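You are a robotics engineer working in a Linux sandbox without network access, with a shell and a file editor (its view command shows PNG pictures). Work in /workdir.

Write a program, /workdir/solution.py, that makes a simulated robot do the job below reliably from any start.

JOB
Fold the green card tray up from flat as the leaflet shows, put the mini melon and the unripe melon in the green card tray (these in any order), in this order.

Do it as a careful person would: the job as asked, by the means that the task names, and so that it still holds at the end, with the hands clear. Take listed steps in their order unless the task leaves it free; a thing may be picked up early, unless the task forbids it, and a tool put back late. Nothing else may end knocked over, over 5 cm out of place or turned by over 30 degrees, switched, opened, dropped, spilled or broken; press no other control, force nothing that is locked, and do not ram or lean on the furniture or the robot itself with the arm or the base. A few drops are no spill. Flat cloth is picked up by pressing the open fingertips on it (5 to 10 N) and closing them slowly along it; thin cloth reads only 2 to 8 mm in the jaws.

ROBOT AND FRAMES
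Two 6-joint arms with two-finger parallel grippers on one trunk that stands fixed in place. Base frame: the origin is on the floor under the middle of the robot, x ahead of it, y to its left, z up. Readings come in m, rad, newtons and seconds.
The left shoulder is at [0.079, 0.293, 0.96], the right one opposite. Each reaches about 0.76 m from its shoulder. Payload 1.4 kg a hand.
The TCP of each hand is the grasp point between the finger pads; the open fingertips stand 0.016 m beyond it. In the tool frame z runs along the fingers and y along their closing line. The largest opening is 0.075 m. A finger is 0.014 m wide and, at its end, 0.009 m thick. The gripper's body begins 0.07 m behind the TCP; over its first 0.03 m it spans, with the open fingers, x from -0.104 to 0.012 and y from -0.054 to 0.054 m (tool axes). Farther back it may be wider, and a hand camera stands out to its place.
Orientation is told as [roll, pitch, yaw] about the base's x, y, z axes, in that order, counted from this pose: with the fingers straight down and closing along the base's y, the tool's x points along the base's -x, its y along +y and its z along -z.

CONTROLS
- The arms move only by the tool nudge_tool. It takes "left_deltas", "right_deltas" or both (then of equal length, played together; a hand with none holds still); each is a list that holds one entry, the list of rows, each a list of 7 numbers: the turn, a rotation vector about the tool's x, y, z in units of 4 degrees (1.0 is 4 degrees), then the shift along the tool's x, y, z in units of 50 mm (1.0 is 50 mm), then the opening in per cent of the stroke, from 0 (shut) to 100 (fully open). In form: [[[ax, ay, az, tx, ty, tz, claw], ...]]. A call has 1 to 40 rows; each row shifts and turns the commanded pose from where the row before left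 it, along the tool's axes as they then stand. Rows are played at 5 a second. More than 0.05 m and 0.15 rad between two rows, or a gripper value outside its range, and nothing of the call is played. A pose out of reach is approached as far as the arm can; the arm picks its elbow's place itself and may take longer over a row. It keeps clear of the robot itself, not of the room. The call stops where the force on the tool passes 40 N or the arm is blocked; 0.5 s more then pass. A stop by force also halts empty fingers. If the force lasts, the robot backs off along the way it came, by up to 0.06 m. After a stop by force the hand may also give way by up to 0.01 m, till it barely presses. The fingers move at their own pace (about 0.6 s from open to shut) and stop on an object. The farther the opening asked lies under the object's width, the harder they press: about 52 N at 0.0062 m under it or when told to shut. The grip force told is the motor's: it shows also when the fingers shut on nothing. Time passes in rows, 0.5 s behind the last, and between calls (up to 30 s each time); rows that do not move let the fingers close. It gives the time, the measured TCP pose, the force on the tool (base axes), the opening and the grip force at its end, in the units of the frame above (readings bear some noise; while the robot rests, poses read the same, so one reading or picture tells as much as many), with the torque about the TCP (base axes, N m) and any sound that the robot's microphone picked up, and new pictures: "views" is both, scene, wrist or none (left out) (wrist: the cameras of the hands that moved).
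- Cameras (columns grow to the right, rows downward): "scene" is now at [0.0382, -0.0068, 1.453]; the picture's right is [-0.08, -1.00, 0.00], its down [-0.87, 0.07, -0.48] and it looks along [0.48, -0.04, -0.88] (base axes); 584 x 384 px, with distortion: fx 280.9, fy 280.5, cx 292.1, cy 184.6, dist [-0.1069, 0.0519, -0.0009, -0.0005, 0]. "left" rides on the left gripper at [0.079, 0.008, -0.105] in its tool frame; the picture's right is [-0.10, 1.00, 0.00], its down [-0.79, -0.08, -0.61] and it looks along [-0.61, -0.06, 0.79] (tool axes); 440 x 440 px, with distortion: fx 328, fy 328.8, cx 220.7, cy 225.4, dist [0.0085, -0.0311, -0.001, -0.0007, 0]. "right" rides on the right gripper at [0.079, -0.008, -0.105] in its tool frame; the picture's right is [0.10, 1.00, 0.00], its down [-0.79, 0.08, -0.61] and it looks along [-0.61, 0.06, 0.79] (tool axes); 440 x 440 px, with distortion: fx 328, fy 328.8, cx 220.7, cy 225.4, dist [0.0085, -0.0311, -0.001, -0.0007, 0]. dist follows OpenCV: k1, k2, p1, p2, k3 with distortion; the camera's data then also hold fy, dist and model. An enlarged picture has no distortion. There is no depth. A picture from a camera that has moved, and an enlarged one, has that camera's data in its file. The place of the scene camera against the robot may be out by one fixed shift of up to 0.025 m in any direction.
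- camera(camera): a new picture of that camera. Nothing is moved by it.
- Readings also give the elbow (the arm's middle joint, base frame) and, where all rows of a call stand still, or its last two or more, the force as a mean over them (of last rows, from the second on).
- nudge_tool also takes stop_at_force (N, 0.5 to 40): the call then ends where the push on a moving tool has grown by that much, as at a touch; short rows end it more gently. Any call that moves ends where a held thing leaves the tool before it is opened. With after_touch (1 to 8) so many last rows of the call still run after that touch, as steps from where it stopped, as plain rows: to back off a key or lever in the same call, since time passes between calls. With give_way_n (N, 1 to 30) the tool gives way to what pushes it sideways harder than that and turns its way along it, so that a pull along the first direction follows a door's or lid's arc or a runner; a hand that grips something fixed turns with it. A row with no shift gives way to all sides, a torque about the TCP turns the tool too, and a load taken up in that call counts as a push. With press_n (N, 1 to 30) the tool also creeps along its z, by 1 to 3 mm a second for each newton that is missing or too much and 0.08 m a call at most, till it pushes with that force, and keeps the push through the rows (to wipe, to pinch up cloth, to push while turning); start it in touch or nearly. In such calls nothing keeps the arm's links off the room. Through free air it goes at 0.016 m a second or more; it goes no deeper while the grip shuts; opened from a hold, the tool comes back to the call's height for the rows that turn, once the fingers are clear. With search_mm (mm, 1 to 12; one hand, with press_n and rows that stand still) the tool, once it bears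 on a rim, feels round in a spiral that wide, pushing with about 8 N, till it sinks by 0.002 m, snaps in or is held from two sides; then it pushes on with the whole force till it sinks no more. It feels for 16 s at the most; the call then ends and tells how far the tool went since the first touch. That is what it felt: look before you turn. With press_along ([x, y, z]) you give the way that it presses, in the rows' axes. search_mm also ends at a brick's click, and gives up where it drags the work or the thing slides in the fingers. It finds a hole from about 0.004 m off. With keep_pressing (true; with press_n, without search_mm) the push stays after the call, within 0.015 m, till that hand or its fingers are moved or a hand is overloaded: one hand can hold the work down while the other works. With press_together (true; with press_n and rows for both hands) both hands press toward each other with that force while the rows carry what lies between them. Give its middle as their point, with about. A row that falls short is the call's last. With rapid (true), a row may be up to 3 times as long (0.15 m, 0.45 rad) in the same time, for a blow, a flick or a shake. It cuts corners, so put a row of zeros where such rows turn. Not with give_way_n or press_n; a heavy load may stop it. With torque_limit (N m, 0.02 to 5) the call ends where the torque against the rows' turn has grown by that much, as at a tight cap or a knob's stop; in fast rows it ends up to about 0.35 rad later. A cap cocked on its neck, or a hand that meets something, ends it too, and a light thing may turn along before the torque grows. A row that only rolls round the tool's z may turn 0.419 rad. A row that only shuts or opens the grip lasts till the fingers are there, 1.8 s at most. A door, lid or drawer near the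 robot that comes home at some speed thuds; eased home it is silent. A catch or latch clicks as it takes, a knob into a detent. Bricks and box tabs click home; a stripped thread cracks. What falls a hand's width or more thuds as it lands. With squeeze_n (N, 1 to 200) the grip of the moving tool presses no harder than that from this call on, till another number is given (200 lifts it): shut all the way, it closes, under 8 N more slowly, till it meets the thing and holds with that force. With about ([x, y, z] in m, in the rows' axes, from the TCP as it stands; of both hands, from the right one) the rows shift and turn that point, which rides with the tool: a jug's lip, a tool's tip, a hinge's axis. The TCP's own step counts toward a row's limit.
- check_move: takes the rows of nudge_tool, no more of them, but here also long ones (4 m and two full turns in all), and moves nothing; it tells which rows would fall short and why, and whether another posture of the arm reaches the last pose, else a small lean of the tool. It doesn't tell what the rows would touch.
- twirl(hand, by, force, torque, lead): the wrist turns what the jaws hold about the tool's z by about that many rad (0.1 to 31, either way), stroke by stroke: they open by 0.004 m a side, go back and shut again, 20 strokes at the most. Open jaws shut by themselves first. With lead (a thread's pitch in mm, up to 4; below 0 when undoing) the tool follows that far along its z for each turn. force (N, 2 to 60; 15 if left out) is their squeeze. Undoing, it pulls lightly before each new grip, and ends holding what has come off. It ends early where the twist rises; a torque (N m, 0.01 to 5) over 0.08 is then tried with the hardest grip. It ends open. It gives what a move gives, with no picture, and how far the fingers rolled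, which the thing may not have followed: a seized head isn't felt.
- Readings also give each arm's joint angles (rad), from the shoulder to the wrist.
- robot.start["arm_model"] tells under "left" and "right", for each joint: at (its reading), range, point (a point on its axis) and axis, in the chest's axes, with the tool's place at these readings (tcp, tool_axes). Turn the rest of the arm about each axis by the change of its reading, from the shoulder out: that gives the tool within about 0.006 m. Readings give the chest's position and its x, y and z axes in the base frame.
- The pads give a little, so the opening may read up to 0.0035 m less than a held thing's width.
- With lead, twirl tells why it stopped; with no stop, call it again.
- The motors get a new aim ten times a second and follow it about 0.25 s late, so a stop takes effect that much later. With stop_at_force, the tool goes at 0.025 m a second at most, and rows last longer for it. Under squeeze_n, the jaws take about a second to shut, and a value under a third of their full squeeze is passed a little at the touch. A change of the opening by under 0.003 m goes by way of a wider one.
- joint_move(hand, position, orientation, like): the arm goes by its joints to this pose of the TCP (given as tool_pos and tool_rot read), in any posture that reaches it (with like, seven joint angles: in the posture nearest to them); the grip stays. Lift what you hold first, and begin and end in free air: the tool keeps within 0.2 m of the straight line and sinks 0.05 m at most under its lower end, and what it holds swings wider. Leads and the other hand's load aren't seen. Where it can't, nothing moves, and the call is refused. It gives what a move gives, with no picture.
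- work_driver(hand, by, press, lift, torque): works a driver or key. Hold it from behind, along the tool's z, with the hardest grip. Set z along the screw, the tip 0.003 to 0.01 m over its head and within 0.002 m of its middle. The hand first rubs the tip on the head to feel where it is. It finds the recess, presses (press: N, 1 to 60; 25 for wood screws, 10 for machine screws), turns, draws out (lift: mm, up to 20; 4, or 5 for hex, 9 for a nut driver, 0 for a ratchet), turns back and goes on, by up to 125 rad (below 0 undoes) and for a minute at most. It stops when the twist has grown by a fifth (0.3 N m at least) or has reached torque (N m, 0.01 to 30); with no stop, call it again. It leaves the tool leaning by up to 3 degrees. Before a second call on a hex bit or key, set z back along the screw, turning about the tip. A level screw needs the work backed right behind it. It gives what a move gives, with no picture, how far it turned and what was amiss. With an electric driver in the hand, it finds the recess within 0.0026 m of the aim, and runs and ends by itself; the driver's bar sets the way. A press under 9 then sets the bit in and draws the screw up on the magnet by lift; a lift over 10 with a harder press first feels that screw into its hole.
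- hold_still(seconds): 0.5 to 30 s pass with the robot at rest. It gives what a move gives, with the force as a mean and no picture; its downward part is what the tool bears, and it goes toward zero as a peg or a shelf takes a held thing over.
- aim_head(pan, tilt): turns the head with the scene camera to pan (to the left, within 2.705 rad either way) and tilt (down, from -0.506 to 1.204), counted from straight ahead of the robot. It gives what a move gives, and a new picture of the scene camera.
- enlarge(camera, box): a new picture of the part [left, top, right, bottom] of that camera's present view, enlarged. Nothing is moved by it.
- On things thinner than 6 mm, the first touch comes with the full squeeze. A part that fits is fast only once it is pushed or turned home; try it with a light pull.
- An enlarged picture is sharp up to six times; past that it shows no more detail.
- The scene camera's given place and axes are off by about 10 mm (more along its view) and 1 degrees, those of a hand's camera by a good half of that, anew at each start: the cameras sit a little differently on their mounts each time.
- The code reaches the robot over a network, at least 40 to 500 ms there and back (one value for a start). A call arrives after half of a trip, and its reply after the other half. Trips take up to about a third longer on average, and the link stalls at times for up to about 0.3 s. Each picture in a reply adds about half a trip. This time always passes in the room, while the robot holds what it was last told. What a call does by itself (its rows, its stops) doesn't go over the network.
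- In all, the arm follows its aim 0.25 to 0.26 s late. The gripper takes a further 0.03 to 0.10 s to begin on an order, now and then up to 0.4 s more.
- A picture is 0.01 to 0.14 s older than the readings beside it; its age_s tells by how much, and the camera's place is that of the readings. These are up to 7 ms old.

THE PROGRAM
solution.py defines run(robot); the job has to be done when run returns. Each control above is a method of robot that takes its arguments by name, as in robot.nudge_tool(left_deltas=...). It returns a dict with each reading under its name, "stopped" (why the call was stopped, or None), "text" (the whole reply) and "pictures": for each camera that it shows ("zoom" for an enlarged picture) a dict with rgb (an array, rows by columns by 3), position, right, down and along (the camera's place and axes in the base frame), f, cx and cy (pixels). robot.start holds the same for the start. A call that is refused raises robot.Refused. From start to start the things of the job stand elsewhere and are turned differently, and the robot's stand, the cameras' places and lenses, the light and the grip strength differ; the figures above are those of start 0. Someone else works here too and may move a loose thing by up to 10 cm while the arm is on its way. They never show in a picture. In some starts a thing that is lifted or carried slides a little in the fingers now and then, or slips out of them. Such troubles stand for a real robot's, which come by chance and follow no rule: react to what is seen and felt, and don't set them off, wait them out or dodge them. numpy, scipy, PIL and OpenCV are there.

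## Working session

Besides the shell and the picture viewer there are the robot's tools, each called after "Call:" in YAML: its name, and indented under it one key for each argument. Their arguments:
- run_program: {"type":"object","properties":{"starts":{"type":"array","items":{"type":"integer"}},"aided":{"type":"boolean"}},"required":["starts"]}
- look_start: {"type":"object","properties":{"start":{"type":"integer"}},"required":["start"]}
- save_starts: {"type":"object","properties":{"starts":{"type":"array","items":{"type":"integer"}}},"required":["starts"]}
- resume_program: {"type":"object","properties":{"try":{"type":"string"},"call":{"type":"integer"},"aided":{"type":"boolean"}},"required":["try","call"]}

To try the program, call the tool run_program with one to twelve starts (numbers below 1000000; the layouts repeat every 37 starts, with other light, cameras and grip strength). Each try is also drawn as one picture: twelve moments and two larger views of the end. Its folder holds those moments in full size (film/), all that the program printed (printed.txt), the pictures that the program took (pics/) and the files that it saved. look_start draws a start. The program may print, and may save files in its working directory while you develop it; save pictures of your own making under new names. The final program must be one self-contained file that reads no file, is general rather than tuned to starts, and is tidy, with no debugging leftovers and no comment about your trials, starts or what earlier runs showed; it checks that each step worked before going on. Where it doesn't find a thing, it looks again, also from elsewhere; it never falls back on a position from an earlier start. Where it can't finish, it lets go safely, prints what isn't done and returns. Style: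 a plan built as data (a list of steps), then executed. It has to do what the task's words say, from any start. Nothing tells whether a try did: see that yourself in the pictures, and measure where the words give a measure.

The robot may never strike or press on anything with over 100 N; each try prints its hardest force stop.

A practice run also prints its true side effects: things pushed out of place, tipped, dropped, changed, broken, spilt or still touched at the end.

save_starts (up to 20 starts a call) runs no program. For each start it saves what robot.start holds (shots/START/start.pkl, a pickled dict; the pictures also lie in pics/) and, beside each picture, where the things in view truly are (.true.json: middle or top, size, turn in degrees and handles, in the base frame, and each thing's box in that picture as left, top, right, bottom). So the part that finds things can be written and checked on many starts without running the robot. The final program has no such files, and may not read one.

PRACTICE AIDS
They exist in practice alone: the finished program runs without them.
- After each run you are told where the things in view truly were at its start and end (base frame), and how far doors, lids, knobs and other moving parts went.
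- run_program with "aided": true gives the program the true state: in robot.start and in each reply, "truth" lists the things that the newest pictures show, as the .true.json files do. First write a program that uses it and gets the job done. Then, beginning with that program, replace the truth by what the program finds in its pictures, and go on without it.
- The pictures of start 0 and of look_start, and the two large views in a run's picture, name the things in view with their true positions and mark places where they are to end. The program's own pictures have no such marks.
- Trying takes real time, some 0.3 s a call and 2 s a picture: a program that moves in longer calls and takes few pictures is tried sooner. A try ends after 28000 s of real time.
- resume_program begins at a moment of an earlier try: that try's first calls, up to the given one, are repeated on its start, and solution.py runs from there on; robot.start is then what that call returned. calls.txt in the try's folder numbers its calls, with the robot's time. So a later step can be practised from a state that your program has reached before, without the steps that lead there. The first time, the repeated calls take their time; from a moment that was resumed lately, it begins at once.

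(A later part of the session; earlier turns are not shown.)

```bash
cd /workdir && cat src/c_rig.py src/d_plan.py
```

```text
# ------------------------------------------------------------------ the robot

ROW_SHIFT, ROW_TURN, ROWS_A_CALL = 0.045, 0.135, 40


def numbers(values):
    return [float(value) for value in values]


class Rig:
    """The robot, its newest readings, and the pose that each hand was last told."""

    def __init__(self, robot):
        self.robot, self.reply, self.clicks = robot, robot.start, 0
        self.told = {arm: self.pose(arm) for arm in ARMS}
        self.unsure = set(ARMS)

    def pose(self, arm):
        R = Rotation.from_euler("xyz", self.reply[arm + "_tool_rot"]).as_matrix() @ TOOL_DOWN
        return Pose(np.array(self.reply[arm + "_tool_pos"]), R, self.reply[arm + "_gripper_width"])

    def joints(self, arm):
        return np.delete(self.reply[arm + "_joint angles"], 2)

    def load(self, arm):
        """The upward force on a hand."""
        return self.reply[arm + "_wrist_force"][2]

    def balls(self, arm):
        return arm_balls(arm, self.joints(arm), self.pose(arm).opening)

    def call(self, control, **arguments):
        try:
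            self.reply = {**self.reply, "stopped": None, "heard": "", **getattr(self.robot, control)(**arguments)}
        except self.robot.Refused as refusal:
            raise StepFailed(f"{control} was refused: {refusal}") from None
        self.clicks += str(self.reply["heard"]).count("click")
        return self.reply

    def play(self, arm, goals, step=ROW_SHIFT, **options):
        """Takes a hand through the poses in straight lines, and tells whether it was stopped."""
        poses = [self.told[arm]]
        for goal in goals:
            start = poses[-1]
            shift, spin = goal.p - start.p, turn_vector(start.R.T @ goal.R)
            count = int(np.ceil(max(np.linalg.norm(shift) / step, np.linalg.norm(spin) / ROW_TURN, 1)))
            poses += [Pose(start.p + t * shift, start.R @ turn(t * spin), start.opening + t * (goal.opening - start.opening))
                      for t in np.arange(1, count + 1) / count]
        rows = [numbers([*turn_vector(a.R.T @ b.R) / np.radians(4), *a.R.T @ (b.p - a.p) / 0.05,
                         np.clip(100 * b.opening / FULL_OPENING, 0, 100)]) for a, b in zip(poses, poses[1:])]
        for first in range(0, len(rows), ROWS_A_CALL):
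            if self.call("nudge_tool", **{arm + "_deltas": [rows[first:first + ROWS_A_CALL]]}, **options)["stopped"]:
                self.told[arm] = self.pose(arm).opened(poses[min(first + ROWS_A_CALL, len(rows))].opening)
                self.unsure.update(ARMS)
                return True
        self.told[arm] = poses[-1]
        return False

    def move(self, arm, goals, step=ROW_SHIFT, **options):
        """The same, for a way on which nothing should stop the hand."""
        if self.play(arm, goals, step, **options):
            raise StepFailed(f"the {arm} hand was stopped: {self.reply['stopped']}")

    def astray(self, arm):
        """Whether a hand in free air is off its aim, as after rows that the robot left out."""
        pose, told = self.pose(arm), self.told[arm]
        return length(pose.p - told.p) > 0.008 or length(turn_vector(pose.R.T @ told.R)) > 0.05

    def resettle(self, arm):
        """After a stop or a press the robot's own aim for the hand is not known; this sets it anew, in free air."""
        if arm in self.unsure or self.astray(arm):
            self.told[arm] = pose = self.pose(arm).opened(self.told[arm].opening)
            with suppress(StepFailed):
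                self.call("joint_move", hand=arm, position=numbers(pose.p), like=self.reply[arm + "_joint angles"],
                          orientation=numbers(Rotation.from_matrix(pose.R @ TOOL_DOWN).as_euler("xyz")))
                self.unsure.discard(arm)

    def touch_down(self, arm, pose, above):
        """Lowers a hand toward a pose and on, till it bears on something; gives the height of the touch, if any."""
        self.move(arm, [pose.shifted(UP * above)], step=0.01)
        free = min(self.load(arm), 2.5)
        for depth in np.arange(0.008 - above, 0.016, 0.005):
            self.move(arm, [pose.shifted(-UP * depth)], step=0.005)
            if self.load(arm) > free + 4:
                return self.pose(arm).p[2] + 0.25 * (self.pose(arm).p[2] - self.told[arm].p[2] - 0.0015)
        return None

    def bear_down(self, arm, force):
        """A hand that touches presses straight down, by stages so as not to overshoot, and keeps on till it is moved."""
        for stage in (*np.arange(max(self.load(arm), 0) + 9, force - 3, 8), force):
            self.play(arm, [self.told[arm]] * 5, press_n=float(stage), keep_pressing=True, press_along=numbers(-self.told[arm].R[2]))
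            self.told[arm] = self.pose(arm).opened(self.told[arm].opening)
        self.unsure.add(arm)

    def wait(self, seconds):
        self.call("hold_still", seconds=seconds)


# ------------------------------------------------------------------ strokes, and postures for them

DEPTH = 0.015  # how far a fingertip reaches past the edge of the card that it pushes
ARM_GAP = 0.04  # by the balls; any nearer and the robot holds its arms apart
SHOULDER_PLATE = np.array([[-0.2, -0.45, 0.84], [0.165, 0.45, 0.895]])
MELON_LONG, MELON_WIDE = 0.0395, 0.027  # half axes
EAR_AIM, ROLLED, ROLLED_BEFORE = 158, 152, 88  # degrees
SPARE_WAYPOINTS = 4
NO_SHIFT = [(np.zeros(3), 0)]
LEADING_ROLLS = [(90, 0), (120, 0.1), (150, 0.1), (180, 0), (210, 0.1), (240, 0.1), (270, 0)]


@dataclass
class Waypoint:
    """Where the shut fingertips meet the card, the way they lead, and their push on it."""
    point: np.ndarray
    lead: np.ndarray = field(default_factory=lambda: np.zeros(3))
    force: np.ndarray = field(default_factory=lambda: np.zeros(3))

    def pose(self, R):
        return touching(self.point, R, self.lead, 2 * FINGER_THICKNESS)


@dataclass
class Pinch(Waypoint):
    """The same for one finger, while the other stands so far outward, to back a wall from outside."""
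    span: float = 0.0

    def pose(self, R):
        finger, outward = touching(self.point, R, self.lead, FINGER_THICKNESS), -self.lead
        across = R[..., 1] * each(np.sign(R[..., 1] @ outward))
        pad = finger.tip + across * FINGER_THICKNESS / 2
        corner = FINGER_WIDTH / 2 * np.abs(R[..., 0] @ outward) + DEPTH * np.maximum(R[..., 2] @ outward, 0)
        opening = np.clip((self.span + corner - (pad - self.point) @ outward) / (across @ outward), 0, FULL_OPENING)
        return Pose(finger.p + across * each(FINGER_THICKNESS + opening) / 2, R, opening)


@dataclass
class Grip(Waypoint):
    """The jaws round a point, or so far short of it; what they hold has turned by spin since the stroke began."""
    opening: float = 0.0
    short: float = 0.0
    spin: float = 0.0

    def pose(self, R):
        R = turn(UP * self.spin) @ R
        return Pose(self.point - R[..., 2] * self.short, R, np.full(R.shape[:-2], self.opening))


@dataclass
class Grasp(Grip):
    """The same round a melon with this long axis. A lower finger passes close by it, to keep off the ground."""
    axis: np.ndarray = None

    def pose(self, R):
        width = 2 * np.sqrt(MELON_WIDE ** 2 + (MELON_LONG ** 2 - MELON_WIDE ** 2) * (R[..., 1] @ self.axis) ** 2)
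        bias = np.maximum((self.opening - width) / 2 - 0.005, 0) * np.clip(R[..., 2, 1] / 0.6, -1, 1)
        return Pose(super().pose(R).p + R[..., 1] * each(bias), R, np.maximum(self.opening, width))


@dataclass
class Stroke:
    """One push on a panel, and the ways to set the hand for it, each a list of (choice, cost).

    Shifts move the whole path; leans tilt the top of the hand outward and sideways; rolls turn its camera
    side from outward, in degrees. The hand keeps clear of the trays, but for the panels that it touches.
    The toll is a further cost, of the tool's axes; the slack is the reach that the arm should have to spare.
    """
    path: list
    outward: np.ndarray
    shifts: list
    back_leans: list
    side_leans: list
    rolls: list
    trays: list
    touches: tuple = ()
    margin: float = 0.002
    toll: Callable = lambda R: 0
    slack: float = 0.015

    def options(self):
        choices = list(product(self.shifts, self.back_leans, self.side_leans, self.rolls))
        shift, back, side, roll = (np.array([choice[k][0] for choice in choices]) for k in range(4))
        along, roll = np.cross(UP, self.outward), each(np.radians(roll))
        R = axes(-UP - each(back) * self.outward - each(side) * along, self.outward * np.cos(roll) + along * np.sin(roll))
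        return R, shift, np.array([sum(cost for _, cost in choice) for choice in choices], float) + self.toll(R)


@dataclass
class Posture:
    """An arm's way to do a stroke: the tool's axes, and the shift of the path."""
    arm: str
    R: np.ndarray
    shift: np.ndarray
    path: list

    def shifted(self, by):
        return replace(self, shift=self.shift + by)

    def pose(self, index):
        return self.path[index].pose(self.R).shifted(self.shift)

    def ends(self):
        return [self.pose(0), self.pose(-1)]

    def aims(self):
        return [pushing(self.arm, self.pose(index), way.force) for index, way in enumerate(self.path)]


def both_ways(*choices):
    return sorted({(s * value, cost) for value, cost in choices for s in SIDES})


def along_hinge(outward, *choices):
    return [(np.cross(UP, outward) * place, cost) for place, cost in both_ways(*choices)]


def hold_down(tray, spots, toward, trays):
    """The holding hand presses on the floor, best pointing a little toward the other hand's push."""
    return Stroke([Waypoint(tray.at(0, 0, CARD))], -toward, [(tray.way(u, v), cost) for u, v, cost in spots],
                  [(0.22, 0), (0.1, 0.5), (-0.05, 1.2)], both_ways((0, 0), (0.15, 0.3)),
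                  [(roll, 0) for roll in range(0, 360, 30)], trays, margin=0.016)


def wall_hold(tray, side, trays):
    spots = [(u, -v * side, 8 * v) for u in (-0.085, -0.045, 0.0, 0.045, 0.085) for v in (0.0, 0.013, 0.026)]
    return hold_down(tray, spots, tray.way(0, side), trays)


def end_hold(tray, end, trays):
    return hold_down(tray, [(-end * u, 0, 60 * u * u) for u in (0, 0.04, 0.08)], tray.way(end, 0), trays)


def floor_slide(points, shifts):
    """The fingertips on the floor draw the flat tray along. The soft wrist trails, so they are sent a little farther."""
    path = [Waypoint(point) for point in (*points, points[-1] + 0.024 * unit(points[-1] - points[-2]))]
    leans = both_ways((0, 0), (0.14, 0.2), (0.27, 0.6))
    return Stroke(path, unit(points[-1] - points[0]), shifts, leans, leans, [(roll, 0) for roll in range(0, 360, 45)], [])


def floor_drag(tray, goal):
    return floor_slide(np.linspace(tray.at(0, 0, CARD), goal.at(0, 0, CARD), 4), [(tray.way(u, 0), abs(u) * 4) for u in (-0.08, -0.04, 0, 0.04, 0.08)])


def floor_swing(tray, pivot, spin):
    """One hand alone cannot turn the flat tray; it takes one end of the floor round while the other hand pins the other."""
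    return floor_slide([tray.swung(pivot, t * spin).at(-pivot, 0, CARD) for t in np.linspace(0, 1, 6)], NO_SHIFT)


def wall_carry(tray, goal, side):
    """The jaws on a standing wall slide and turn the tray; they lean inward, which leaves the crease as it is."""
    path = [Grip(tray.toward(goal, t).at(0, side * HALF_WIDTH, WALL - 0.006), spin=t * (goal.yaw - tray.yaw), opening=0.04)
            for t in np.linspace(0, 1, 9)]
    return Stroke(path, tray.way(0, side), NO_SHIFT, [(-0.08, 0), (-0.16, 0.4)], both_ways((0, 0), (0.2, 0.1), (0.4, 0.4)),
                  [(90, 0), (270, 0)], [])


def edge_lift(tray, crease, inland):
    """The first lift of a flat panel. The fingertips press level on its cut edge, about as hard as would buckle it,
    so that little friction is needed to carry the edge up. They need either table under them or none near."""
    kind, side = crease
    if kind == "wall":
        outward, hinge, reach, presses, top = tray.way(0, side), tray.at(0, side * HALF_WIDTH), WALL, [12, 12.5, 12, 9], 50
        shifts, touches, care = along_hinge(outward, (0, 0), (0.025, 0), (0.05, 0), (0.08, 0)), (crease,), 1
    else:
        outward, hinge, reach, presses, top = tray.way(side, 0), tray.at(side * HALF_LENGTH, 0), OUTER + STRIP + INNER, [9, 5, 4, 4], 40
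        shifts, touches, care = along_hinge(outward, (0, 0)), (("inner", side), ("outer", side)), 0.2
    shifts = [(shift, care * np.interp(inland(hinge + reach * outward + shift), [-0.04, -0.02, 0.01, 0.02, 0.035], [1.3, 3, 3, 0.8, 0]))
              for shift, _ in shifts]
    path = [Waypoint(hinge + reach * outward * np.cos(a) + UP * (reach * np.sin(a) - np.interp(a, [0.3, 1.0], [0, 0.008])), -outward,
                     UP * np.interp(a, [0, 0.15], [0, 1.5]) - outward * np.interp(a, [0, 0.35, 0.6, 1.0], presses))
            for a in np.radians(np.linspace(0, top, 13))]
    return Stroke(path, outward, shifts, [(-0.1, 0), (-0.2, 0.8)], both_ways((0, 0), (0.13, 0.2), (0.26, 0.6)),
                  [(90, 0), (270, 0)], [tray], touches)


def wall_fold(tray, side):
    """A long wall is pushed up and on over, nearly onto the floor; the last waypoints are to spare."""
    outward, hinge, first, path = tray.way(0, side), tray.at(0, side * HALF_WIDTH), tray.angles["wall", side], []
    for a in (*np.linspace(first, np.radians(148), 20), *np.radians(148 + 4 * np.arange(1, SPARE_WAYPOINTS + 1))):
        if a < np.pi / 2:
            out, height = WALL * np.cos(a) + CARD / 2 * np.sin(a), max(0.002, WALL * np.sin(a) - np.interp(a, [1.1, 1.5], [0.018, DEPTH]))
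        else:
            out, height = (WALL - DEPTH) * np.cos(a) + CARD / 2 * np.sin(a), (WALL - DEPTH) * np.sin(a) + CARD / 2 * (1 - np.cos(a))
        edgewise, across = np.interp(a, [0.6, 1.2], [7, 0]), np.interp(a - first, [0, 0.3], [0, 7])
        force = UP * (across * np.cos(a) - edgewise * np.sin(a)) - outward * (edgewise * np.cos(a) + across * np.sin(a))
        path.append(Waypoint(hinge + outward * out + UP * height, -outward, force))
    return Stroke(path, outward, along_hinge(outward, (0, 0), (0.035, 0), (0.07, 0), (0.1, 0.2)),
                  [(0.24, 0), (0.1, 0), (-0.05, 0.2), (-0.18, 0.6)], both_ways((0, 0), (0.2, 0.1), (0.4, 0.5)), LEADING_ROLLS,
                  [tray, tray.folded({("wall", side): np.pi / 2})], (("wall", side), ("ear", -1, side), ("ear", 1, side)),
                  toll=lambda R: 16 * np.maximum(overhang(R, -outward) - 0.03, 0) ** 2)


def ear_turn(tray, end, side):
    """An ear is taken nearly onto its long wall; one that was there before and sprang back too far is taken farther.
    The push begins low and far out, or the wall would tip and dig the ear into the flap."""
    crease, path = ("ear", end, side), []
    first = tray.degrees(*crease)
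    last = EAR_AIM if first < 45 else min(EAR_AIM + (85 - first) / KEPT_SHARE, 168)
    for angle in np.linspace(first, last, int(abs(last - first) / 8) + 3):
        radius, height = (np.interp(angle, [20, 90], values) for values in ([0.05, 0.04], [0.032, 0.047]))
        hinge, away, rising, _ = tray.folded({crease: np.radians(angle)}).panels()[crease]
        lead = unit(np.cross(UP, away)) * -end * side
        path.append(Waypoint(hinge + away * radius + rising * height - lead * CARD / 2, lead, lead * np.interp(angle - first, [0, 23], [0, 3])))
    return Stroke(path, tray.way(end, 0), NO_SHIFT, both_ways((0, 0), (0.17, 0.1), (0.34, 0.4)),
                  [(0, 0), (end * side * 0.17, 0.3), (end * side * 0.34, 1.0)],
                  [(180 - end * side * twist, abs(twist - 10) / 40) for twist in (-30, -15, 0, 15, 30, 45)], [tray], (crease, ("wall", side)))


def wall_nudge(tray, side):
    """A long wall that has sagged is pushed upright, till its ears touch the floor."""
    outward, hinge = tray.way(0, side), tray.at(0, side * HALF_WIDTH, CARD / 2)
    path = [Waypoint(hinge + (WALL - DEPTH) * UP * np.sin(a) + outward * (WALL * np.cos(a) + CARD / 2), -outward, -outward * push)
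            for a, push in np.linspace((tray.angles["wall", side], 0), (np.radians(95), 3), 5)]
    return Stroke(path, outward, along_hinge(outward, (0.03, 0), (0.065, 0), (0.1, 0)), both_ways((0, 0), (0.17, 0.1), (0.34, 0.4)),
                  both_ways((0, 0), (0.2, 0.1), (0.4, 0.5)), LEADING_ROLLS, [tray], (("wall", side), ("ear", -1, side), ("ear", 1, side)))


def flap_raise(tray, end):
    """An end flap is pushed up by its free edge until the outer wall stands against the ears."""
    outward, hinge, path = tray.way(end, 0), tray.at(end * HALF_LENGTH, 0), []
    first = np.array([tray.angles["outer", end], tray.angles["inner", end]])
    last = np.array([np.radians(92), max(first[1], np.radians(35))])
    for t in np.linspace(0, 1, 20):
        outer, inner = first + t * (last - first)
        start, rising, _, _ = tray.folded({("outer", end): outer, ("inner", end): inner}).panels()["inner", end]
        edge = start + INNER * rising
        out, height = (edge - hinge) @ outward, edge[2] - TABLE - 0.017
        if rising @ outward < 0:
            out -= 0.017 * (rising @ outward) / rising[2]
        path.append(Waypoint(hinge + outward * (out + CARD / 2) + UP * max(height, 0.0), -outward,
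                             outward * -np.interp(t, [0, 0.15, 0.6], [2, 4.5, 2.5])))
    return Stroke(path, outward, NO_SHIFT, [(0.2, 0), (0.08, 0), (-0.05, 0.2), (-0.18, 0.7)],
                  both_ways((0, 0), (0.2, 0.1), (0.4, 0.5)), LEADING_ROLLS,
                  [tray, tray.folded({("outer", end): last[0], ("inner", end): last[1]})],
                  (("outer", end), ("strip", end), ("inner", end)), toll=lambda R: 6 * np.maximum(overhang(R, -outward) - 0.03, 0) ** 2)


def roll_path(tray, end):
    """With open jaws: one finger rolls the inner wall over the ears and most of the way down, the other backs the outer wall."""
    outward, hinge, path = tray.way(end, 0), tray.at(end * HALF_LENGTH, 0), []
    first = tray.angles["outer", end], tray.angles["inner", end]
    standing = np.radians(92), max(first[1], np.radians(35))
    for outer, inner in np.vstack([np.linspace(first, standing, 8, endpoint=False), np.linspace(standing, np.radians([90, ROLLED]), 21)]):
        start, rising, _, _ = tray.folded({("outer", end): outer, ("inner", end): inner}).panels()["inner", end]
        slope = outer + inner
        face = outward * np.sin(slope) - UP * np.cos(slope)
        point = start + rising * INNER + face * CARD / 2 - (UP if slope < np.pi / 2 else rising) * 0.016
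        if slope > np.pi:
            point = point - outward * FINGER_THICKNESS - rising * np.interp(np.degrees(slope), [200, 242], [FINGER_THICKNESS, -0.003])
        span = (hinge - point) @ outward + CARD / 2 + np.interp(slope, np.radians([120, 192, 215]), [0.1, 0.04, 0])
        path.append(Pinch(point, -outward, -face * np.interp(slope, [sum(first), 2.0, 3.3, 3.8], [0, 3, 5, 0]), span))
    return path


def straddle_path(tray, end):
    """For a flap that has been rolled before: the jaws come down astride it, the outer finger stands it up,
    and the inner one draws the free edge down by friction."""
    outward, hinge = tray.way(end, 0), tray.at(end * HALF_LENGTH, 0)
    first_outer, first_inner = tray.angles["outer", end], tray.angles["inner", end]

    def extent(outer, inner):
        """How far outward the top of the outer wall and the free edge are, and how high that edge."""
        start, rising, _, _ = tray.folded({("outer", end): outer, ("inner", end): inner}).panels()["inner", end]
        edge = start + rising * INNER - hinge
        return OUTER * np.cos(outer) + CARD / 2, edge @ outward - CARD / 2, edge[2]

    def jaws(outside, inside, height):
        return Grip(hinge + outward * (outside + inside) / 2 + UP * (height + FINGERTIP[2]), opening=outside - inside)

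    top, edge, _ = extent(first_outer, first_inner)
    opening, edge_height = min(top - edge + 0.028, FULL_OPENING), extent(np.pi / 2, first_inner)[2]
    heights = [np.clip(edge_height - 0.013, 0.024, OUTER * np.sin(outer) - 0.009) for outer in (first_outer, np.pi / 2)]
    path = [jaws((top + edge + opening) / 2, (top + edge - opening) / 2, heights[0])]
    for outer, height in np.linspace((first_outer, heights[0]), (np.radians(92), heights[1]), 6)[1:]:
        path.append(jaws(top := extent(outer, first_inner)[0], top - opening, height))
    for inner in np.arange(first_inner, np.radians(ROLLED - 8), 0.09):
        top, edge, height = extent(np.pi / 2, inner)
        path += [jaws(top, edge + 0.005, max(height - edge_height + heights[1], 0.012))] * (1 + 2 * (inner == first_inner))
    return path + [jaws(CARD / 2, -0.028, 0.024)] * 2


def flap_roll(tray, end):
    afresh = tray.degrees("inner", end) < ROLLED_BEFORE
    return Stroke((roll_path if afresh else straddle_path)(tray, end), tray.way(end, 0), NO_SHIFT,
                  both_ways((0, 0), (0.1 if afresh else 0.06, 0.6)), both_ways((0, 0), (0.17, 0.1), (0.34, 0.5)),
                  [(90, 0), (270, 0)], [tray.folded({("outer", end): np.pi / 2, ("inner", end): np.pi})],
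                  (("outer", end), ("strip", end), ("inner", end), ("ear", end, -1), ("ear", end, 1)))


def melon_grasp(melon, arm, short, like=None):
    """The jaws close across a melon. The hand leans, and stops short of its middle, as far as the reach requires."""
    axis, outward = heading(melon.yaw), unit((melon.centre - ARM_BASE[arm]) * [1, 1, 0])
    path = [Grasp(melon.centre + UP * 0.002, opening=opening, short=short + more, axis=axis)
            for more, opening in (*((more, FULL_OPENING) for more in (0.1, 0.055, 0.028, 0)), (0, 0))]

    def toll(R):
        return (R[..., 1] @ axis / 0.4) ** 2 + (short / 0.012) ** 2 + (0 if like is None else 5 * (3 - (R * like).sum((1, 2))))

    return Stroke(path, outward, NO_SHIFT, [(-np.tan(tilt), tilt ** 2) for tilt in np.radians([0, 12, 22, 30, 36, 41, 45, 48, 51, 54, 57, 60])],
                  both_ways((0, 0), (0.25, 0.1), (0.5, 0.4)), [(roll, 0) for roll in range(0, 360, 12)], [], toll=toll, slack=0.0005)


def melon_lay(tray, melon, held, cost):
    """A held melon is laid about level, where and as it is to lie."""
    path = [Grip(melon.centre, opening=held.width + 0.014, short=held.short + more) for more in (0.05, 0)]
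    leans = [(-np.tan(held.pitch + tilt), toll) for tilt, toll in both_ways((0, 0), (0.2, 0.2), (0.4, 0.7), (0.6, 1.5)) if abs(held.pitch + tilt) < 1.2]
    return Stroke(path, heading(melon.yaw), [(np.zeros(3), cost)], leans, both_ways((0, 0), (0.2, 0.3)), [(0, 0)], [tray], margin=0.008, slack=0.008)


@dataclass
class Held:
    """A melon in the jaws: how far beyond the TCP it is, and the pitch of its long axis from the tool's x toward z."""
    name: str
    arm: str
    width: float
    short: float
    pitch: float


@dataclass
class Leaflet:
    """The leaflet, leaning back from the middle of its foot."""
    foot: np.ndarray
    back: np.ndarray

    def room_for(self, balls):
        d = balls[..., :3] - self.foot
        behind, beside, height = d @ self.back, np.abs(d @ np.cross(UP, self.back)) - 0.21, d[..., 2]
        before = np.maximum.reduce([height * 0.588 - behind * 0.809, height - 0.265, behind - 0.2, -behind])
        return np.where(np.minimum(before, beside) > 0, np.hypot(before, beside), np.maximum(before, beside)) - balls[..., 3]


@dataclass
class Melon:
    """A melon's middle, and the direction of its long axis."""
    centre: np.ndarray
    yaw: float

    def balls(self, count=3):
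        along = np.linspace(-1, 1, count)
        radii = MELON_WIDE - 0.0015 * along ** 2
        return np.column_stack([self.centre + each(along * (MELON_LONG - radii[0])) * heading(self.yaw), radii])

    def room_for(self, balls):
        return np.min([length(balls[..., :3] - own[:3]) - own[3] for own in self.balls()], 0) - balls[..., 3]


@dataclass
class Ground:
    """What a melon lies on, for fingertips that may just graze it."""
    height: float

    def room_for(self, balls):
        return 2 * (balls[..., 2] - balls[..., 3] - self.height)


def room_in_scene(balls, obstacles):
    """The least gap of an arm to the table, the robot's shoulder plate and the things that stand about."""
    body, hand = balls[..., FINGERS_END:, :], balls[..., :HAND_END + 6, :]
    plate = length(hand[..., :3] - np.clip(hand[..., :3], *SHOULDER_PLATE)) - hand[..., 3] - 0.015
    gaps = [body[..., 2] - body[..., 3] - TABLE, plate, *(thing.room_for(balls) for thing in obstacles)]
    return np.min([gap.min(-1) for gap in gaps], 0)


class Postures:
    """All the ways in which an arm can do a stroke, the cheapest first; tight spots add to the cost."""

    def __init__(self, arm, stroke, obstacles):
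        R, shift, cost = stroke.options()
        self.arm, self.path = arm, stroke.path
        self.keys = [self.path[i] for i in np.unique(np.linspace(0, len(self.path) - 1, 5).round().astype(int))]
        poses = [key.pose(R).shifted(shift) for key in self.keys]
        q = np.stack([joints_for(arm, pose) for pose in poses], 1)
        aims = np.stack([pushing_joints(arm, pose, key.force) for pose, key in zip(poses, self.keys)], 1)
        above = np.stack([joints_for(arm, poses[i].shifted(UP * up - self.keys[i].lead * 0.015)) for i, up in ((-1, 0.04), (0, 0.04), (0, 0.085))], 1)
        above[:, 2] = np.where(np.isnan(above[:, 2]).any(1)[:, None], above[:, 1], above[:, 2])
        room = joint_room(np.hstack([q, aims, above[:, :2]])).min(1)
        openings = np.stack([pose.opening for pose in poses + poses[:1] * 2], 1)
        R, shift, cost, q, aims, openings, room = (values[room > 0.03] for values in (R, shift, cost, q, np.hstack([aims, above[:, 1:]]), openings, room))
        balls = arm_balls(arm, q, openings[:, :-2])
        clear = room_in_scene(balls, obstacles).min(1)
        card = np.ones(len(cost))
        for tray in stroke.trays:
            card = np.minimum(card, tray.room_for(balls[..., :HAND_END, :], ("floor", *stroke.touches)).min((1, 2)))
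        cost += 4 * np.maximum(0.25 - room, 0) + 50 * np.maximum(0.03 - clear, 0) + 100 * np.maximum(stroke.margin - card, 0)
        cost += np.interp(spare_reach(q).min(1) / stroke.slack, [0.15, 0.6, 1.3], [3, 0.8, 0])
        order = [i for i in np.argsort(cost) if clear[i] > 0.008 and card[i] > stroke.margin - 0.006]
        self.R, self.shift, self.cost = R[order], shift[order], cost[order]
        self.balls = arm_balls(arm, aims[order], openings[order])

    def __len__(self):
        return len(self.cost)

    def __getitem__(self, i):
        return Posture(self.arm, self.R[i], self.shift[i], self.path)

    def best_beside(self, spots, balls, costs, gap=ARM_GAP):
        """The best of these postures beside any of some arms that hold the tray at spots, as (cost, hold, posture).
        Twisting the tray about the spot costs, and so does crowding: the two balls that come nearest in the best pair
        so far are tried on all pairs, till the best one has no nearer balls."""
        twist = np.max([np.abs(np.cross(key.point + self.shift - spots[:, None], key.force)[..., 2]) for key in self.keys], 0)
        costs, own = each(costs) + self.cost + 3 * twist ** 2, self.balls.reshape(len(self), -1, 4)
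        spare = np.full(costs.shape, 0.014)
        while (spare > 0).any():
            totals = np.where(spare > 0, costs + 30 * (0.014 - spare), np.inf)
            hold, posture = np.unravel_index(totals.argmin(), totals.shape)
            gaps = ball_gaps(balls[hold], own[posture]) - gap
            if gaps.min() > spare[hold, posture] - 1e-4:
                return totals[hold, posture], hold, posture
            theirs, ours = np.unravel_index(gaps.argmin(), gaps.shape)
            spare = np.minimum(spare, ball_gaps(balls[:, theirs], own[:, ours]) - gap)
        return np.inf, None, None


def plan_hold(holding, stroke, obstacles):
    """The cost of the best way for one arm to hold the tray while the other does a stroke, and that hold."""
    best = np.inf, None
    for arm in ARMS:
        if (postures := Postures(arm, stroke, obstacles)) and postures.cost[0] < best[0] and (holds := Postures(OTHER[arm], holding, obstacles)):
            cost, index, _ = postures.best_beside(holds.path[0].point + holds.shift, holds.balls[:, 0], holds.cost)
            if cost < best[0]:
                best = cost, holds[index]
    return best


def plan_alone(choices, obstacles):
    """The cost of the best of some (arm, stroke) choices, for an arm that works alone, and its posture."""
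    options = [postures for arm, stroke in choices if (postures := Postures(arm, stroke, obstacles))]
    return min(((postures.cost[0], postures[0]) for postures in options), key=lambda option: option[0], default=(np.inf, None))
```

```bash
cd /workdir && cat src/e_see.py
```

```text
# ------------------------------------------------------------------ seeing

GREEN, WARM = 0.11, 0.2  # log colour ratios, against grey, from which a pixel is card or else table and cut edge
MELONS = ("mini melon", "unripe melon")
MELON_HEIGHT = TABLE + 0.031
CUT_EDGES = {"wall": (1,), "ear": (0, 1, 2, 3), "outer": (0, 2), "strip": (0, 2), "inner": (0, 1, 2)}
CREASE_RANGES = {"wall": (0, 110), "ear": (-36, 120), "outer": (0, 96), "inner": (-6, 182)}


def colour_ratios(rgb):
    """Per pixel, in logarithms: green over red, red over blue, and brightness."""
    red, green, blue = np.moveaxis(np.log(cv2.GaussianBlur(rgb.astype(np.float32), (0, 0), 0.8) + 6), -1, 0)
    return np.dstack([green - red, red - blue, green])


def colour_cast(picture):
    """The ratios of grey in a camera: the robot, which is in every picture, is the least warm of what is not green."""
    ratios = colour_ratios(picture["rgb"]).reshape(-1, 3)
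    ratios = ratios[ratios[:, 0] < 0]
    return np.median(ratios[ratios[:, 1] < np.percentile(ratios[:, 1], 25)], 0) * np.float32([1, 1, 0])


@dataclass
class View:
    """A picture without distortion and its camera, which may be off by a shift and a turn about the pivot."""
    ratios: np.ndarray
    f: float
    centre: np.ndarray
    position: np.ndarray
    R: np.ndarray
    pivot: np.ndarray
    doubt: np.ndarray

    @classmethod
    def of(cls, picture, cast, doubt):
        rgb, f, centre = picture["rgb"], picture["f"], np.array([picture["cx"], picture["cy"]])
        lens = np.array([[f, 0, centre[0]], [0, picture.get("fy", f), centre[1]], [0, 0, 1]])
        plain = np.array([[f, 0, centre[0]], [0, f, centre[1]], [0, 0, 1]])
        ratios = cv2.undistort(colour_ratios(rgb) - cast, lens, np.array(picture.get("dist", np.zeros(5)), float), None, plain)
        position, R = np.array(picture["position"]), np.column_stack([picture[way] for way in ("right", "down", "along")])
        return cls(ratios, f, centre, position, Rotation.from_matrix(R).as_matrix(), position, np.repeat(doubt, 3))

    def moved(self, error):
        spin, pivot = turn(error[3:]), self.pivot + error[:3]
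        return replace(self, position=pivot + spin @ (self.position - self.pivot), R=spin @ self.R, pivot=pivot)

    def project(self, points):
        """Pixels of points, and the pixels that a metre spans there."""
        local = (points - self.position) @ self.R
        scale = self.f / np.maximum(local[..., 2], 1e-3)
        return self.centre + local[..., :2] * each(scale), scale

    def rays(self, pixels):
        return np.concatenate([(pixels - self.centre) / self.f, np.ones_like(pixels[..., :1])], -1) @ self.R.T

    def at_height(self, pixels, height):
        rays = self.rays(pixels)
        return self.position + rays * each((height - self.position[2]) / rays[..., 2])

    def sample(self, pixels, image=None):
        """Values at a table of pixels; zero, which is grey, outside the picture."""
        return cv2.remap(self.ratios if image is None else image, np.clip(pixels, -9, 9999).astype(np.float32), None, cv2.INTER_LINEAR)

    def covered(self, balls):
        """The part of the picture that these balls fill."""
        mask, ahead = np.zeros(self.ratios.shape[:2], np.uint8), (balls[:, :3] - self.position) @ self.R[:, 2] > balls[:, 3] + 0.02
        for pixel, scale, radius in zip(*self.project(balls[ahead, :3]), balls[ahead, 3]):
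            cv2.circle(mask, pixel.astype(int).tolist(), int(radius * scale) + 2, 1, -1)
        return mask > 0

    def card_map(self):
        """1 where the picture shows green card, -1 where it shows the table, 0 where something else hides them."""
        greenness, warmth = self.ratios[..., 0], self.ratios[..., 1]
        return np.float32((greenness > 2 * GREEN) & (warmth < WARM)) - ((greenness < 0) & (warmth > WARM))


class Card:
    """The panels as prisms, each in its own axes, and points along the rims of their faces."""
    names = list(Tray(0, 0, 0).panels())

    def __init__(self):
        planes, cut, rims = [], [], []
        for index, (name, (*_, outline)) in enumerate(Tray(0, 0, 0).panels().items()):
            sides = list(zip(outline, np.roll(outline, -1, 0)))
            normals = [unit(np.array([b[1] - a[1], a[0] - b[0], 0])) for a, b in sides]
            planes.append([[*n, n[:2] @ a] for n, (a, _) in zip(normals, sides)] + [[0, 0, s, CARD / 2] for s in (1, -1, 1)][:7 - len(sides)])
            cut.append([k in CUT_EDGES.get(name[0], ()) for k in range(7)])
            for (a, b), s in product(sides, SIDES):
                count = int(np.ceil(length(b - a) / 0.006))
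                rims += [[index, *a + (b - a) * (k + 0.5) / count, s * CARD / 2, *unit(b - a), 0] for k in range(count)]
        self.planes, self.cut, rims = np.array(planes), np.array(cut), np.array(rims)
        self.panel, self.point, self.tangent = rims[:, 0].astype(int), rims[:, 1:4], rims[:, 4:]

    @staticmethod
    def frames(tray):
        hinge, rising, along = (np.array(column) for column in list(zip(*tray.panels().values()))[:3])
        return hinge, np.stack([rising, along, np.cross(rising, along)], -1)

    def place(self, frames, chosen):
        hinge, R = (values[self.panel[chosen]] for values in frames)
        return hinge + (R @ each(self.point[chosen]))[..., 0], (R @ each(self.tangent[chosen]))[..., 0]

    def cast(self, frames, origin, rays):
        """For each ray the panel that it meets first (else -1), and whether it meets green there."""
        hinge, R = frames
        normals = self.planes[..., :3] @ np.swapaxes(R, 1, 2)
        slope = (rays @ normals.reshape(-1, 3).T).reshape(len(rays), -1, 7) + 1e-12
        reach = (self.planes[..., 3] + dot(normals, (hinge - origin)[:, None])) / slope
        entering = np.where(slope < 0, reach, 0)
        enter, leave = entering.max(-1), np.where(slope > 0, reach, np.inf).min(-1)
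        first, ray = np.where(enter < leave, enter, np.inf).argmin(1), np.arange(len(rays))
        met = (enter < leave)[ray, first]
        return np.where(met, first, -1), met & ~self.cut[first, entering[ray, first].argmax(-1)]

    def borders(self, tray, view, panels=None):
        """The rim points at which the view should show green give way to table or cut edge: (index, pixel, normal, scale)."""
        frames = self.frames(tray)
        chosen = np.flatnonzero(np.isin(self.panel, [self.names.index(name) for name in panels or self.names]))
        points, tangents = self.place(frames, chosen)
        pixels, scale = view.project(points)
        along = view.project(points + tangents * 0.001)[0] - pixels
        normals = unit(along[:, ::-1] * [1, -1] + 1e-9)
        shown = (pixels > 3).all(1) & (pixels < np.array(view.ratios.shape[1::-1]) - 3).all(1) & (length(along) > 0.0003 * scale)
        chosen, pixels, normals, scale = (values[shown] for values in (chosen, pixels, normals, scale))
        if not len(chosen):
            return chosen, pixels, normals, scale
        probe, own = normals * each(np.maximum(0.0014 * scale, 2.0)), self.panel[chosen]
        (behind, green_behind), (ahead, green_ahead) = (self.cast(frames, view.position, view.rays(pixels + s * probe)) for s in SIDES)
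        facing = dot(frames[1][own, :, 2], view.position - frames[0][own]) * self.point[chosen, 2] > 0
        border = (green_behind != green_ahead) & ((behind == own) | (ahead == own)) & (facing | (np.where(green_behind, behind, ahead) != own))
        return tuple(values[border] for values in (chosen, pixels, normals * each(np.where(green_behind, 1, -1)), scale))


MODEL = Card()


def border_offsets(view, pixels, normals, scale, reach):
    """How far out from each point the picture's nearest such border lies (else infinite), and whether the spot is hidden."""
    if not len(pixels):
        return np.zeros(0), np.zeros(0, bool)
    count = int(reach * np.median(scale)) + 5
    offsets = np.arange(-count, count + 1)
    greenness, warmth, _ = np.moveaxis(view.sample(pixels[:, None] + each(offsets) * normals[:, None]), -1, 0)
    card, brown = (greenness > 1.5 * GREEN) & (warmth < 1.5 * WARM), (greenness < GREEN) & (warmth > WARM)
    before, after = greenness[:, 3:-4] - GREEN, greenness[:, 4:-3] - GREEN
    found = (before > 0) & (after <= 0) & (card[:, :-7] | card[:, 2:-5]) & (brown[:, 7:] | brown[:, 5:-2])
    where = np.where(found, offsets[3:-4] + before / np.maximum(before - after, 1e-6), np.inf) / each(scale)
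    hidden = ~(card | brown)[:, [count - 4, count + 4]].all(1)
    return where[np.arange(len(where)), np.abs(where).argmin(1)], hidden


def agreement(tray, views, panels=None, tolerance=0.002):
    """The length of border, in points, that the views bear out, and that they should."""
    borne, due = 0.0, 0.0
    for view in views:
        offsets, hidden = border_offsets(view, *MODEL.borders(tray, view, panels)[1:], 3 * tolerance)
        fits = np.exp(-0.5 * (offsets / tolerance) ** 2)
        borne, due = borne + fits.sum(), due + np.maximum(fits, ~hidden).sum()
    return borne, due


def merit(tray, views, panels=None, tolerance=0.002):
    borne, due = agreement(tray, views, panels, tolerance)
    return borne - 0.4 * due


def refine(tray, doubt, views, errors, reaches):
    """Fits the tray's place and creases and the cameras' errors to the borders; doubt tells how far each may be off."""
    prior = np.concatenate([tray.numbers(), np.zeros(6 * len(views))])
    doubt = np.concatenate([doubt, *(view.doubt for view in views)])
    x, size = np.concatenate([tray.numbers(), *errors]), len(tray.numbers())

    def state(x):
        return Tray.of(x[:size]), [view.moved(error) for view, error in zip(views, x[size:].reshape(-1, 6))]

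    def misfits(x, matches):
        tray, views = state(x)
        frames = MODEL.frames(tray)
        return np.concatenate([dot(view.project(MODEL.place(frames, chosen)[0])[0] - target, normals)
                               for view, (chosen, target, normals) in zip(views, matches)])

    for reach in reaches:
        now, matches = state(x), []
        for view in now[1]:
            chosen, pixels, normals, scale = MODEL.borders(now[0], view)
            offsets, _ = border_offsets(view, pixels, normals, scale, reach)
            chosen, pixels, normals, scale, offsets = (v[np.isfinite(offsets)] for v in (chosen, pixels, normals, scale, offsets))
            matches.append((chosen, pixels + normals * each(offsets * scale), normals / each(scale)))
        misfit = misfits(x, matches)
        slopes = np.column_stack([(misfits(x + 1e-5 * way, matches) - misfit) / 1e-5 for way in np.eye(len(x))])
        step = np.zeros(len(x))
        for _ in range(4):
            weight = 1 / (1 + ((misfit + slopes @ step) / (reach / 4)) ** 2) ** 2 / max(reach / 2, 0.0015) ** 2
            knowledge = slopes.T @ (slopes * each(weight)) + np.diag(doubt ** -2.0)
            step = np.linalg.solve(knowledge, (prior - x) / doubt ** 2 - slopes.T @ (weight * misfit))
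        x = x + step
    return Tray.of(x[:size]), x[size:].reshape(-1, 6), np.sqrt(np.diag(np.linalg.inv(knowledge)))


FINGER_POINT = np.array([0.006, 0.001, 0.015])  # the point of a finger as its camera sees it, from the middle of its pad's plane


def mount_error(views, pose):
    """How far a hand's camera sits from its given place, in tool axes, told by its open fingertips: these are
    dark and grey in all of its views. The pose is that of the last view."""
    greenness, warmth, brightness = np.moveaxis(np.max([view.ratios for view in views], 0), -1, 0)
    tips = pose.p + np.array([(FINGER_POINT + [0, pose.opening / 2, 0]) * [1, s, 1] for s in SIDES]) @ pose.R.T
    view, seen = views[-1], []
    for column, row in view.project(tips)[0].round().astype(int):
        window = np.s_[row - 45:row + 80, column - 45:column + 45]
        dark = (greenness[window] < 2 * GREEN) & (warmth[window] < 1.5 * WARM) & (brightness[window] < np.percentile(brightness[window][-15:], 25) + 0.5)
        _, labels = cv2.connectedComponents(cv2.morphologyEx(np.uint8(dark), cv2.MORPH_OPEN, np.ones((3, 3))))
        finger = labels == np.bincount(labels[-1], labels[-1] > 0).argmax()
        top = finger.any(1).argmax()
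        if not (0 < top < 90 and 7 < finger[top + 12].sum() < 24):
            return np.zeros(3)
        seen.append([column - 45 + np.nonzero(finger[top:top + 3])[1].mean(), row - 45 + top - 0.5])
    rays = unit(view.rays(np.array(seen)))
    across = np.eye(3) - rays[:, :, None] * rays[:, None, :]
    position = np.linalg.solve(across.sum(0), (across @ each(tips)).sum(0))[:, 0]
    return (position - view.position) @ pose.R


def best_placing(points, weights, maps, guess, spread):
    """Where on the table (x, y, yaw) a set of weighted points gathers most from the (view, map) pairs, and how much."""
    best, step = np.array(guess, float), np.array([0.02, 0.02, 0.12])
    for counts in (np.ceil(spread / step), (3, 3, 3), (3, 3, 3)):
        xs, ys, yaws = (middle + size * np.arange(-count, count + 1) for middle, size, count in zip(best, step, counts))
        shifts = np.array([(x, y, TABLE) for x, y in product(xs, ys)])
        scores = np.array([sum(view.sample(view.project(shifts[:, None] + points @ turn(UP * yaw).T)[0], image) @ weights
                               for view, image in maps) for yaw in yaws])
        yaw, shift = np.unravel_index(scores.argmax(), scores.shape)
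        best, step = np.array([*shifts[shift, :2], yaws[yaw]]), step / 3
    return best, scores.max()


def locate_tray(tray, views, spread):
    """The tray's rough place, from its green against the table all round it."""
    frames = Card.frames(Tray(0, 0, 0, tray.angles))
    grid = np.array([(u, v, TABLE) for u in np.arange(-0.3, 0.31, 0.02) for v in np.arange(-0.18, 0.19, 0.02)])
    covered = MODEL.cast(frames, UP * 100, grid - UP * 100)[0] >= 0
    far = length(grid[:, None] - grid[covered]).min(1)
    points, weights = grid[far < 0.045] - UP * TABLE, np.where(covered, 1.0, -0.6)[far < 0.045]
    place, _ = best_placing(points, weights, [(view, view.card_map()) for view in views], (tray.x, tray.y, tray.yaw), spread)
    return Tray(*place, tray.angles)


def first_errors(tray, views, spread):
    """For each view, the level shift and turn of its camera that bring the tray roughly to where the picture shows it."""
    errors = []
    for view in views:
        shown = locate_tray(tray, [view], spread)
        spin = UP * (tray.yaw - shown.yaw)
        errors.append([*tray.at(0, 0) + turn(spin) @ (view.pivot - shown.at(0, 0)) - view.pivot, *spin])
    return np.array(errors)


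def scan_crease(tray, crease, views):
    """The angle of a crease that the views bear out best; where they tell nothing, it stays."""
    kind, end = crease[:2]
    panels = {"wall": [crease, ("ear", -1, end), ("ear", 1, end)], "ear": [crease]}.get(kind, [("outer", end), ("strip", end), ("inner", end)])
    angles = np.append(np.radians(np.arange(*CREASE_RANGES[kind], 4)), tray.angles[crease])
    merits = [merit(tray.folded({crease: angle}), views, panels, 0.003) - 3 * abs(angle - angles[-1]) for angle in angles]
    return tray.folded({crease: angles[np.argmax(merits)]})


@dataclass
class Sighting:
    """The tray, the errors of the views that it was fitted to, and the share of its borders that they bear out."""
    tray: Tray
    errors: np.ndarray
    share: float


def fit_tray(tray, creases, views, errors):
    """Fits the tray to the views; the creases named may be anywhere in their range."""
    doubt = np.array([0.015, 0.015, 0.08] + [0.2 if crease in creases else 0.03 for crease in CREASES])
    tray, errors, _ = refine(tray, doubt, views, errors, (0.016, 0.011, 0.007, 0.005))
    for crease in creases:
        tray = scan_crease(tray, crease, [view.moved(error) for view, error in zip(views, errors)])
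    tray, errors, _ = refine(tray, doubt, views, errors, (0.006, 0.004, 0.003))
    borne, due = agreement(tray, [view.moved(error) for view, error in zip(views, errors)])
    return Sighting(tray, errors, borne / max(due, 40))


def find_leaflet(views, robot):
    """The leaflet: paper and green drawings, with neither just beside or below them."""
    grid = np.array(list(product(np.arange(-0.255, 0.26, 0.03), np.arange(-0.045, 0.33, 0.03))))
    inside = (np.abs(grid[:, 0]) < 0.21) & (grid[:, 1] > 0)
    points = np.column_stack([np.where(grid[:, 1] > 0, 0.588, 1) * grid[:, 1], grid[:, 0], 0.809 * np.maximum(grid[:, 1], 0)])
    maps = []
    for view in views:
        greenness, warmth, brightness = np.moveaxis(view.ratios, -1, 0)
        table = (greenness < 0) & (warmth > 1.5 * WARM)
        paper = (warmth < WARM / 2) & (brightness > np.median(brightness[table]) - 0.1)
        drawn = cv2.dilate(np.uint8((greenness > GREEN) & (cv2.blur(np.float32(paper), (31, 31)) > 0.15)), np.ones((5, 5))) > 0
        maps.append((view, np.float32(np.where(drawn, 1.5, 0.5 * paper * ~view.covered(robot) - table))))
    (x, y, yaw), score = best_placing(points, np.where(inside, 1.0, -1.0), maps, (0.55, 0.1, 0), (0.35, 0.55, 1.6))
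    return Leaflet(np.array([x, y, TABLE]), heading(yaw)), score


def find_melons(view, robot):
    """The melons that a view shows, by name, each with the share of its outline that is seen."""
    greenness, warmth, _ = np.moveaxis(view.ratios, -1, 0)
    fruit = cv2.morphologyEx(np.float32(greenness + warmth > 0.75), cv2.MORPH_OPEN, np.ones((3, 3)))
    size = 2 * int(0.15 * np.sqrt(fruit.sum())) + 1
    green = cv2.blur((greenness + 0.08) * fruit, (size, size)) > 0
    blind = np.pad(view.covered(robot)[6:-6, 6:-6], 6, constant_values=True)
    found = {}
    for name, kind, glow in zip(MELONS, (~green, green), (0.0, -1.2)):
        outlines, _ = cv2.findContours(np.uint8(kind & (fruit > 0)), cv2.RETR_EXTERNAL, cv2.CHAIN_APPROX_NONE)
        hidden = blind | (cv2.dilate(fruit * ~kind, np.ones((5, 5))) > 0)
        rims = [outline[~hidden[outline[:, 0, 1], outline[:, 0, 0]], 0] for outline in sorted(outlines, key=cv2.contourArea)[-3:]]
        sights = [fit_melon(view, rim, glow) for rim in rims if len(rim) > 16]
        if sights := [(melon, share) for melon, share in sights if share > 0.45 and (np.abs(melon.centre - [0.55, 0, MELON_HEIGHT]) < [0.5, 0.7, 0.045]).all()]:
            found[name] = max(sights, key=lambda sight: sight[1] * view.project(sight[0].centre)[1])
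    return found


def fit_melon(view, rim, glow):
    """The lying melon whose outline runs through the rim's pixels; by its colour it looks about glow pixels larger than it is."""
    middle, radius = cv2.minEnclosingCircle(np.float32(rim))
    distance = 0.034 * view.f / radius
    rays = unit(view.rays(rim[::len(rim) // 100 + 1].astype(float)))
    height_doubt = 0.004 + view.doubt[0] + view.doubt[3] * distance

    def misfits(x):
        balls = Melon(x[:3], x[3]).balls(9)
        return (length(np.cross(balls[:, :3] - view.position, rays[:, None])) - balls[:, 3]).min(1) * view.f / distance - x[4]

    def costs(x):
        noise = 0.5 + 0.001 * view.f / distance
        robust = np.arctan(misfits(x) / noise) * np.sqrt(40 / len(rays))
        return [*robust, (x[2] - MELON_HEIGHT) / height_doubt, (x[4] - glow) / 0.6]

    centre = view.position + unit(view.rays(np.array(middle))) * distance
    best = min((least_squares(costs, [*centre, yaw, glow], x_scale=[0.01, 0.01, 0.01, 0.5, 1], max_nfev=30) for yaw in (0, 1, 2)),
               key=lambda fit: fit.cost)
    scale = view.project(best.x[:3])[1]
    return Melon(best.x[:3], best.x[3]), (np.abs(misfits(best.x)) < 1 + 0.002 * scale).mean() * min(len(rim) / (6 * MELON_WIDE * scale), 1)


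class Eyes:
    """The cameras, and what has been learnt of their errors."""

    def __init__(self, rig):
        self.rig, pictures = rig, rig.robot.start["pictures"]
        self.casts = {camera: colour_cast(picture) for camera, picture in pictures.items()}
        self.mounts = dict.fromkeys(ARMS, np.zeros(3))
        self.whole_scene = View.of(pictures["scene"], self.casts["scene"], (0.02, 0.02))
        self.scene_error, self.scene_doubt = np.zeros(6), (0.02, 0.02)

    def scene(self, around=None):
        """The scene camera's view, enlarged round some points if they are given."""
        if around is None:
            picture = self.rig.call("camera", camera="scene")["pictures"]["scene"]
        else:
            pixels, scale = self.whole_scene.moved(self.scene_error).project(around)
            margin, size = 0.04 * scale.max(), np.array(self.whole_scene.ratios.shape[1::-1])
            box = [*np.clip(pixels.min(0) - margin, 0, size - 60), *np.clip(pixels.max(0) + margin, 60, size)]
            picture = self.rig.call("enlarge", camera="scene", box=[int(side) for side in box])["pictures"]["zoom"]
        return View.of(picture, self.casts["scene"], self.scene_doubt).moved(self.scene_error)

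    def hand(self, arm):
        """A hand's view, whose errors count about the TCP."""
        view = View.of(self.rig.call("camera", camera=arm)["pictures"][arm], self.casts[arm], (0.007, 0.06))
        pose = self.rig.pose(arm)
        return replace(view, position=view.position + pose.R @ self.mounts[arm], pivot=pose.p)

    def learn_mount(self, arm, views, poses):
        """Learns how a hand's camera sits from its first views, taken with open jaws at these poses; gives them, set right."""
        self.mounts[arm] = mount_error(views, poses[-1])
        return [replace(view, position=view.position + pose.R @ self.mounts[arm]) for view, pose in zip(views, poses)]

    def calibrate(self, hands):
        """Finds the flat tray, and learns from the hands' views of it how far the scene camera is off."""
        whole = self.scene()
        tray = locate_tray(PLACE_FOR_ENDS, [whole, *hands], (0.3, 0.4, np.pi / 2))
        views = [self.scene(tray.corners()), *hands]
        seen = fit_tray(tray, (), views, first_errors(tray, views, (0.06, 0.06, 0.12)))
        self.scene_error, self.scene_doubt = self.scene_error + seen.errors[0], (0.001, 0.002)
        return seen

    def sight(self, tray, arms, creases, search):
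        """Looks at the tray with the scene camera and these hands; if it isn't there, or if told so, all round that place."""
        hands, sightings = [self.hand(arm) for arm in arms], []
        for wide in (True,) if search else (False, True):
            guess = locate_tray(tray, [self.scene(), *hands], (0.14, 0.14, 0.7)) if wide else tray
            errors = np.vstack([np.zeros(6), *first_errors(guess, hands, (0.04, 0.04, 0.12))])
            sightings.append(fit_tray(guess, creases, [self.scene(guess.corners()), *hands], errors))
            if sightings[-1].share > 0.6:
                break
        return max(sightings, key=lambda seen: seen.share)
```

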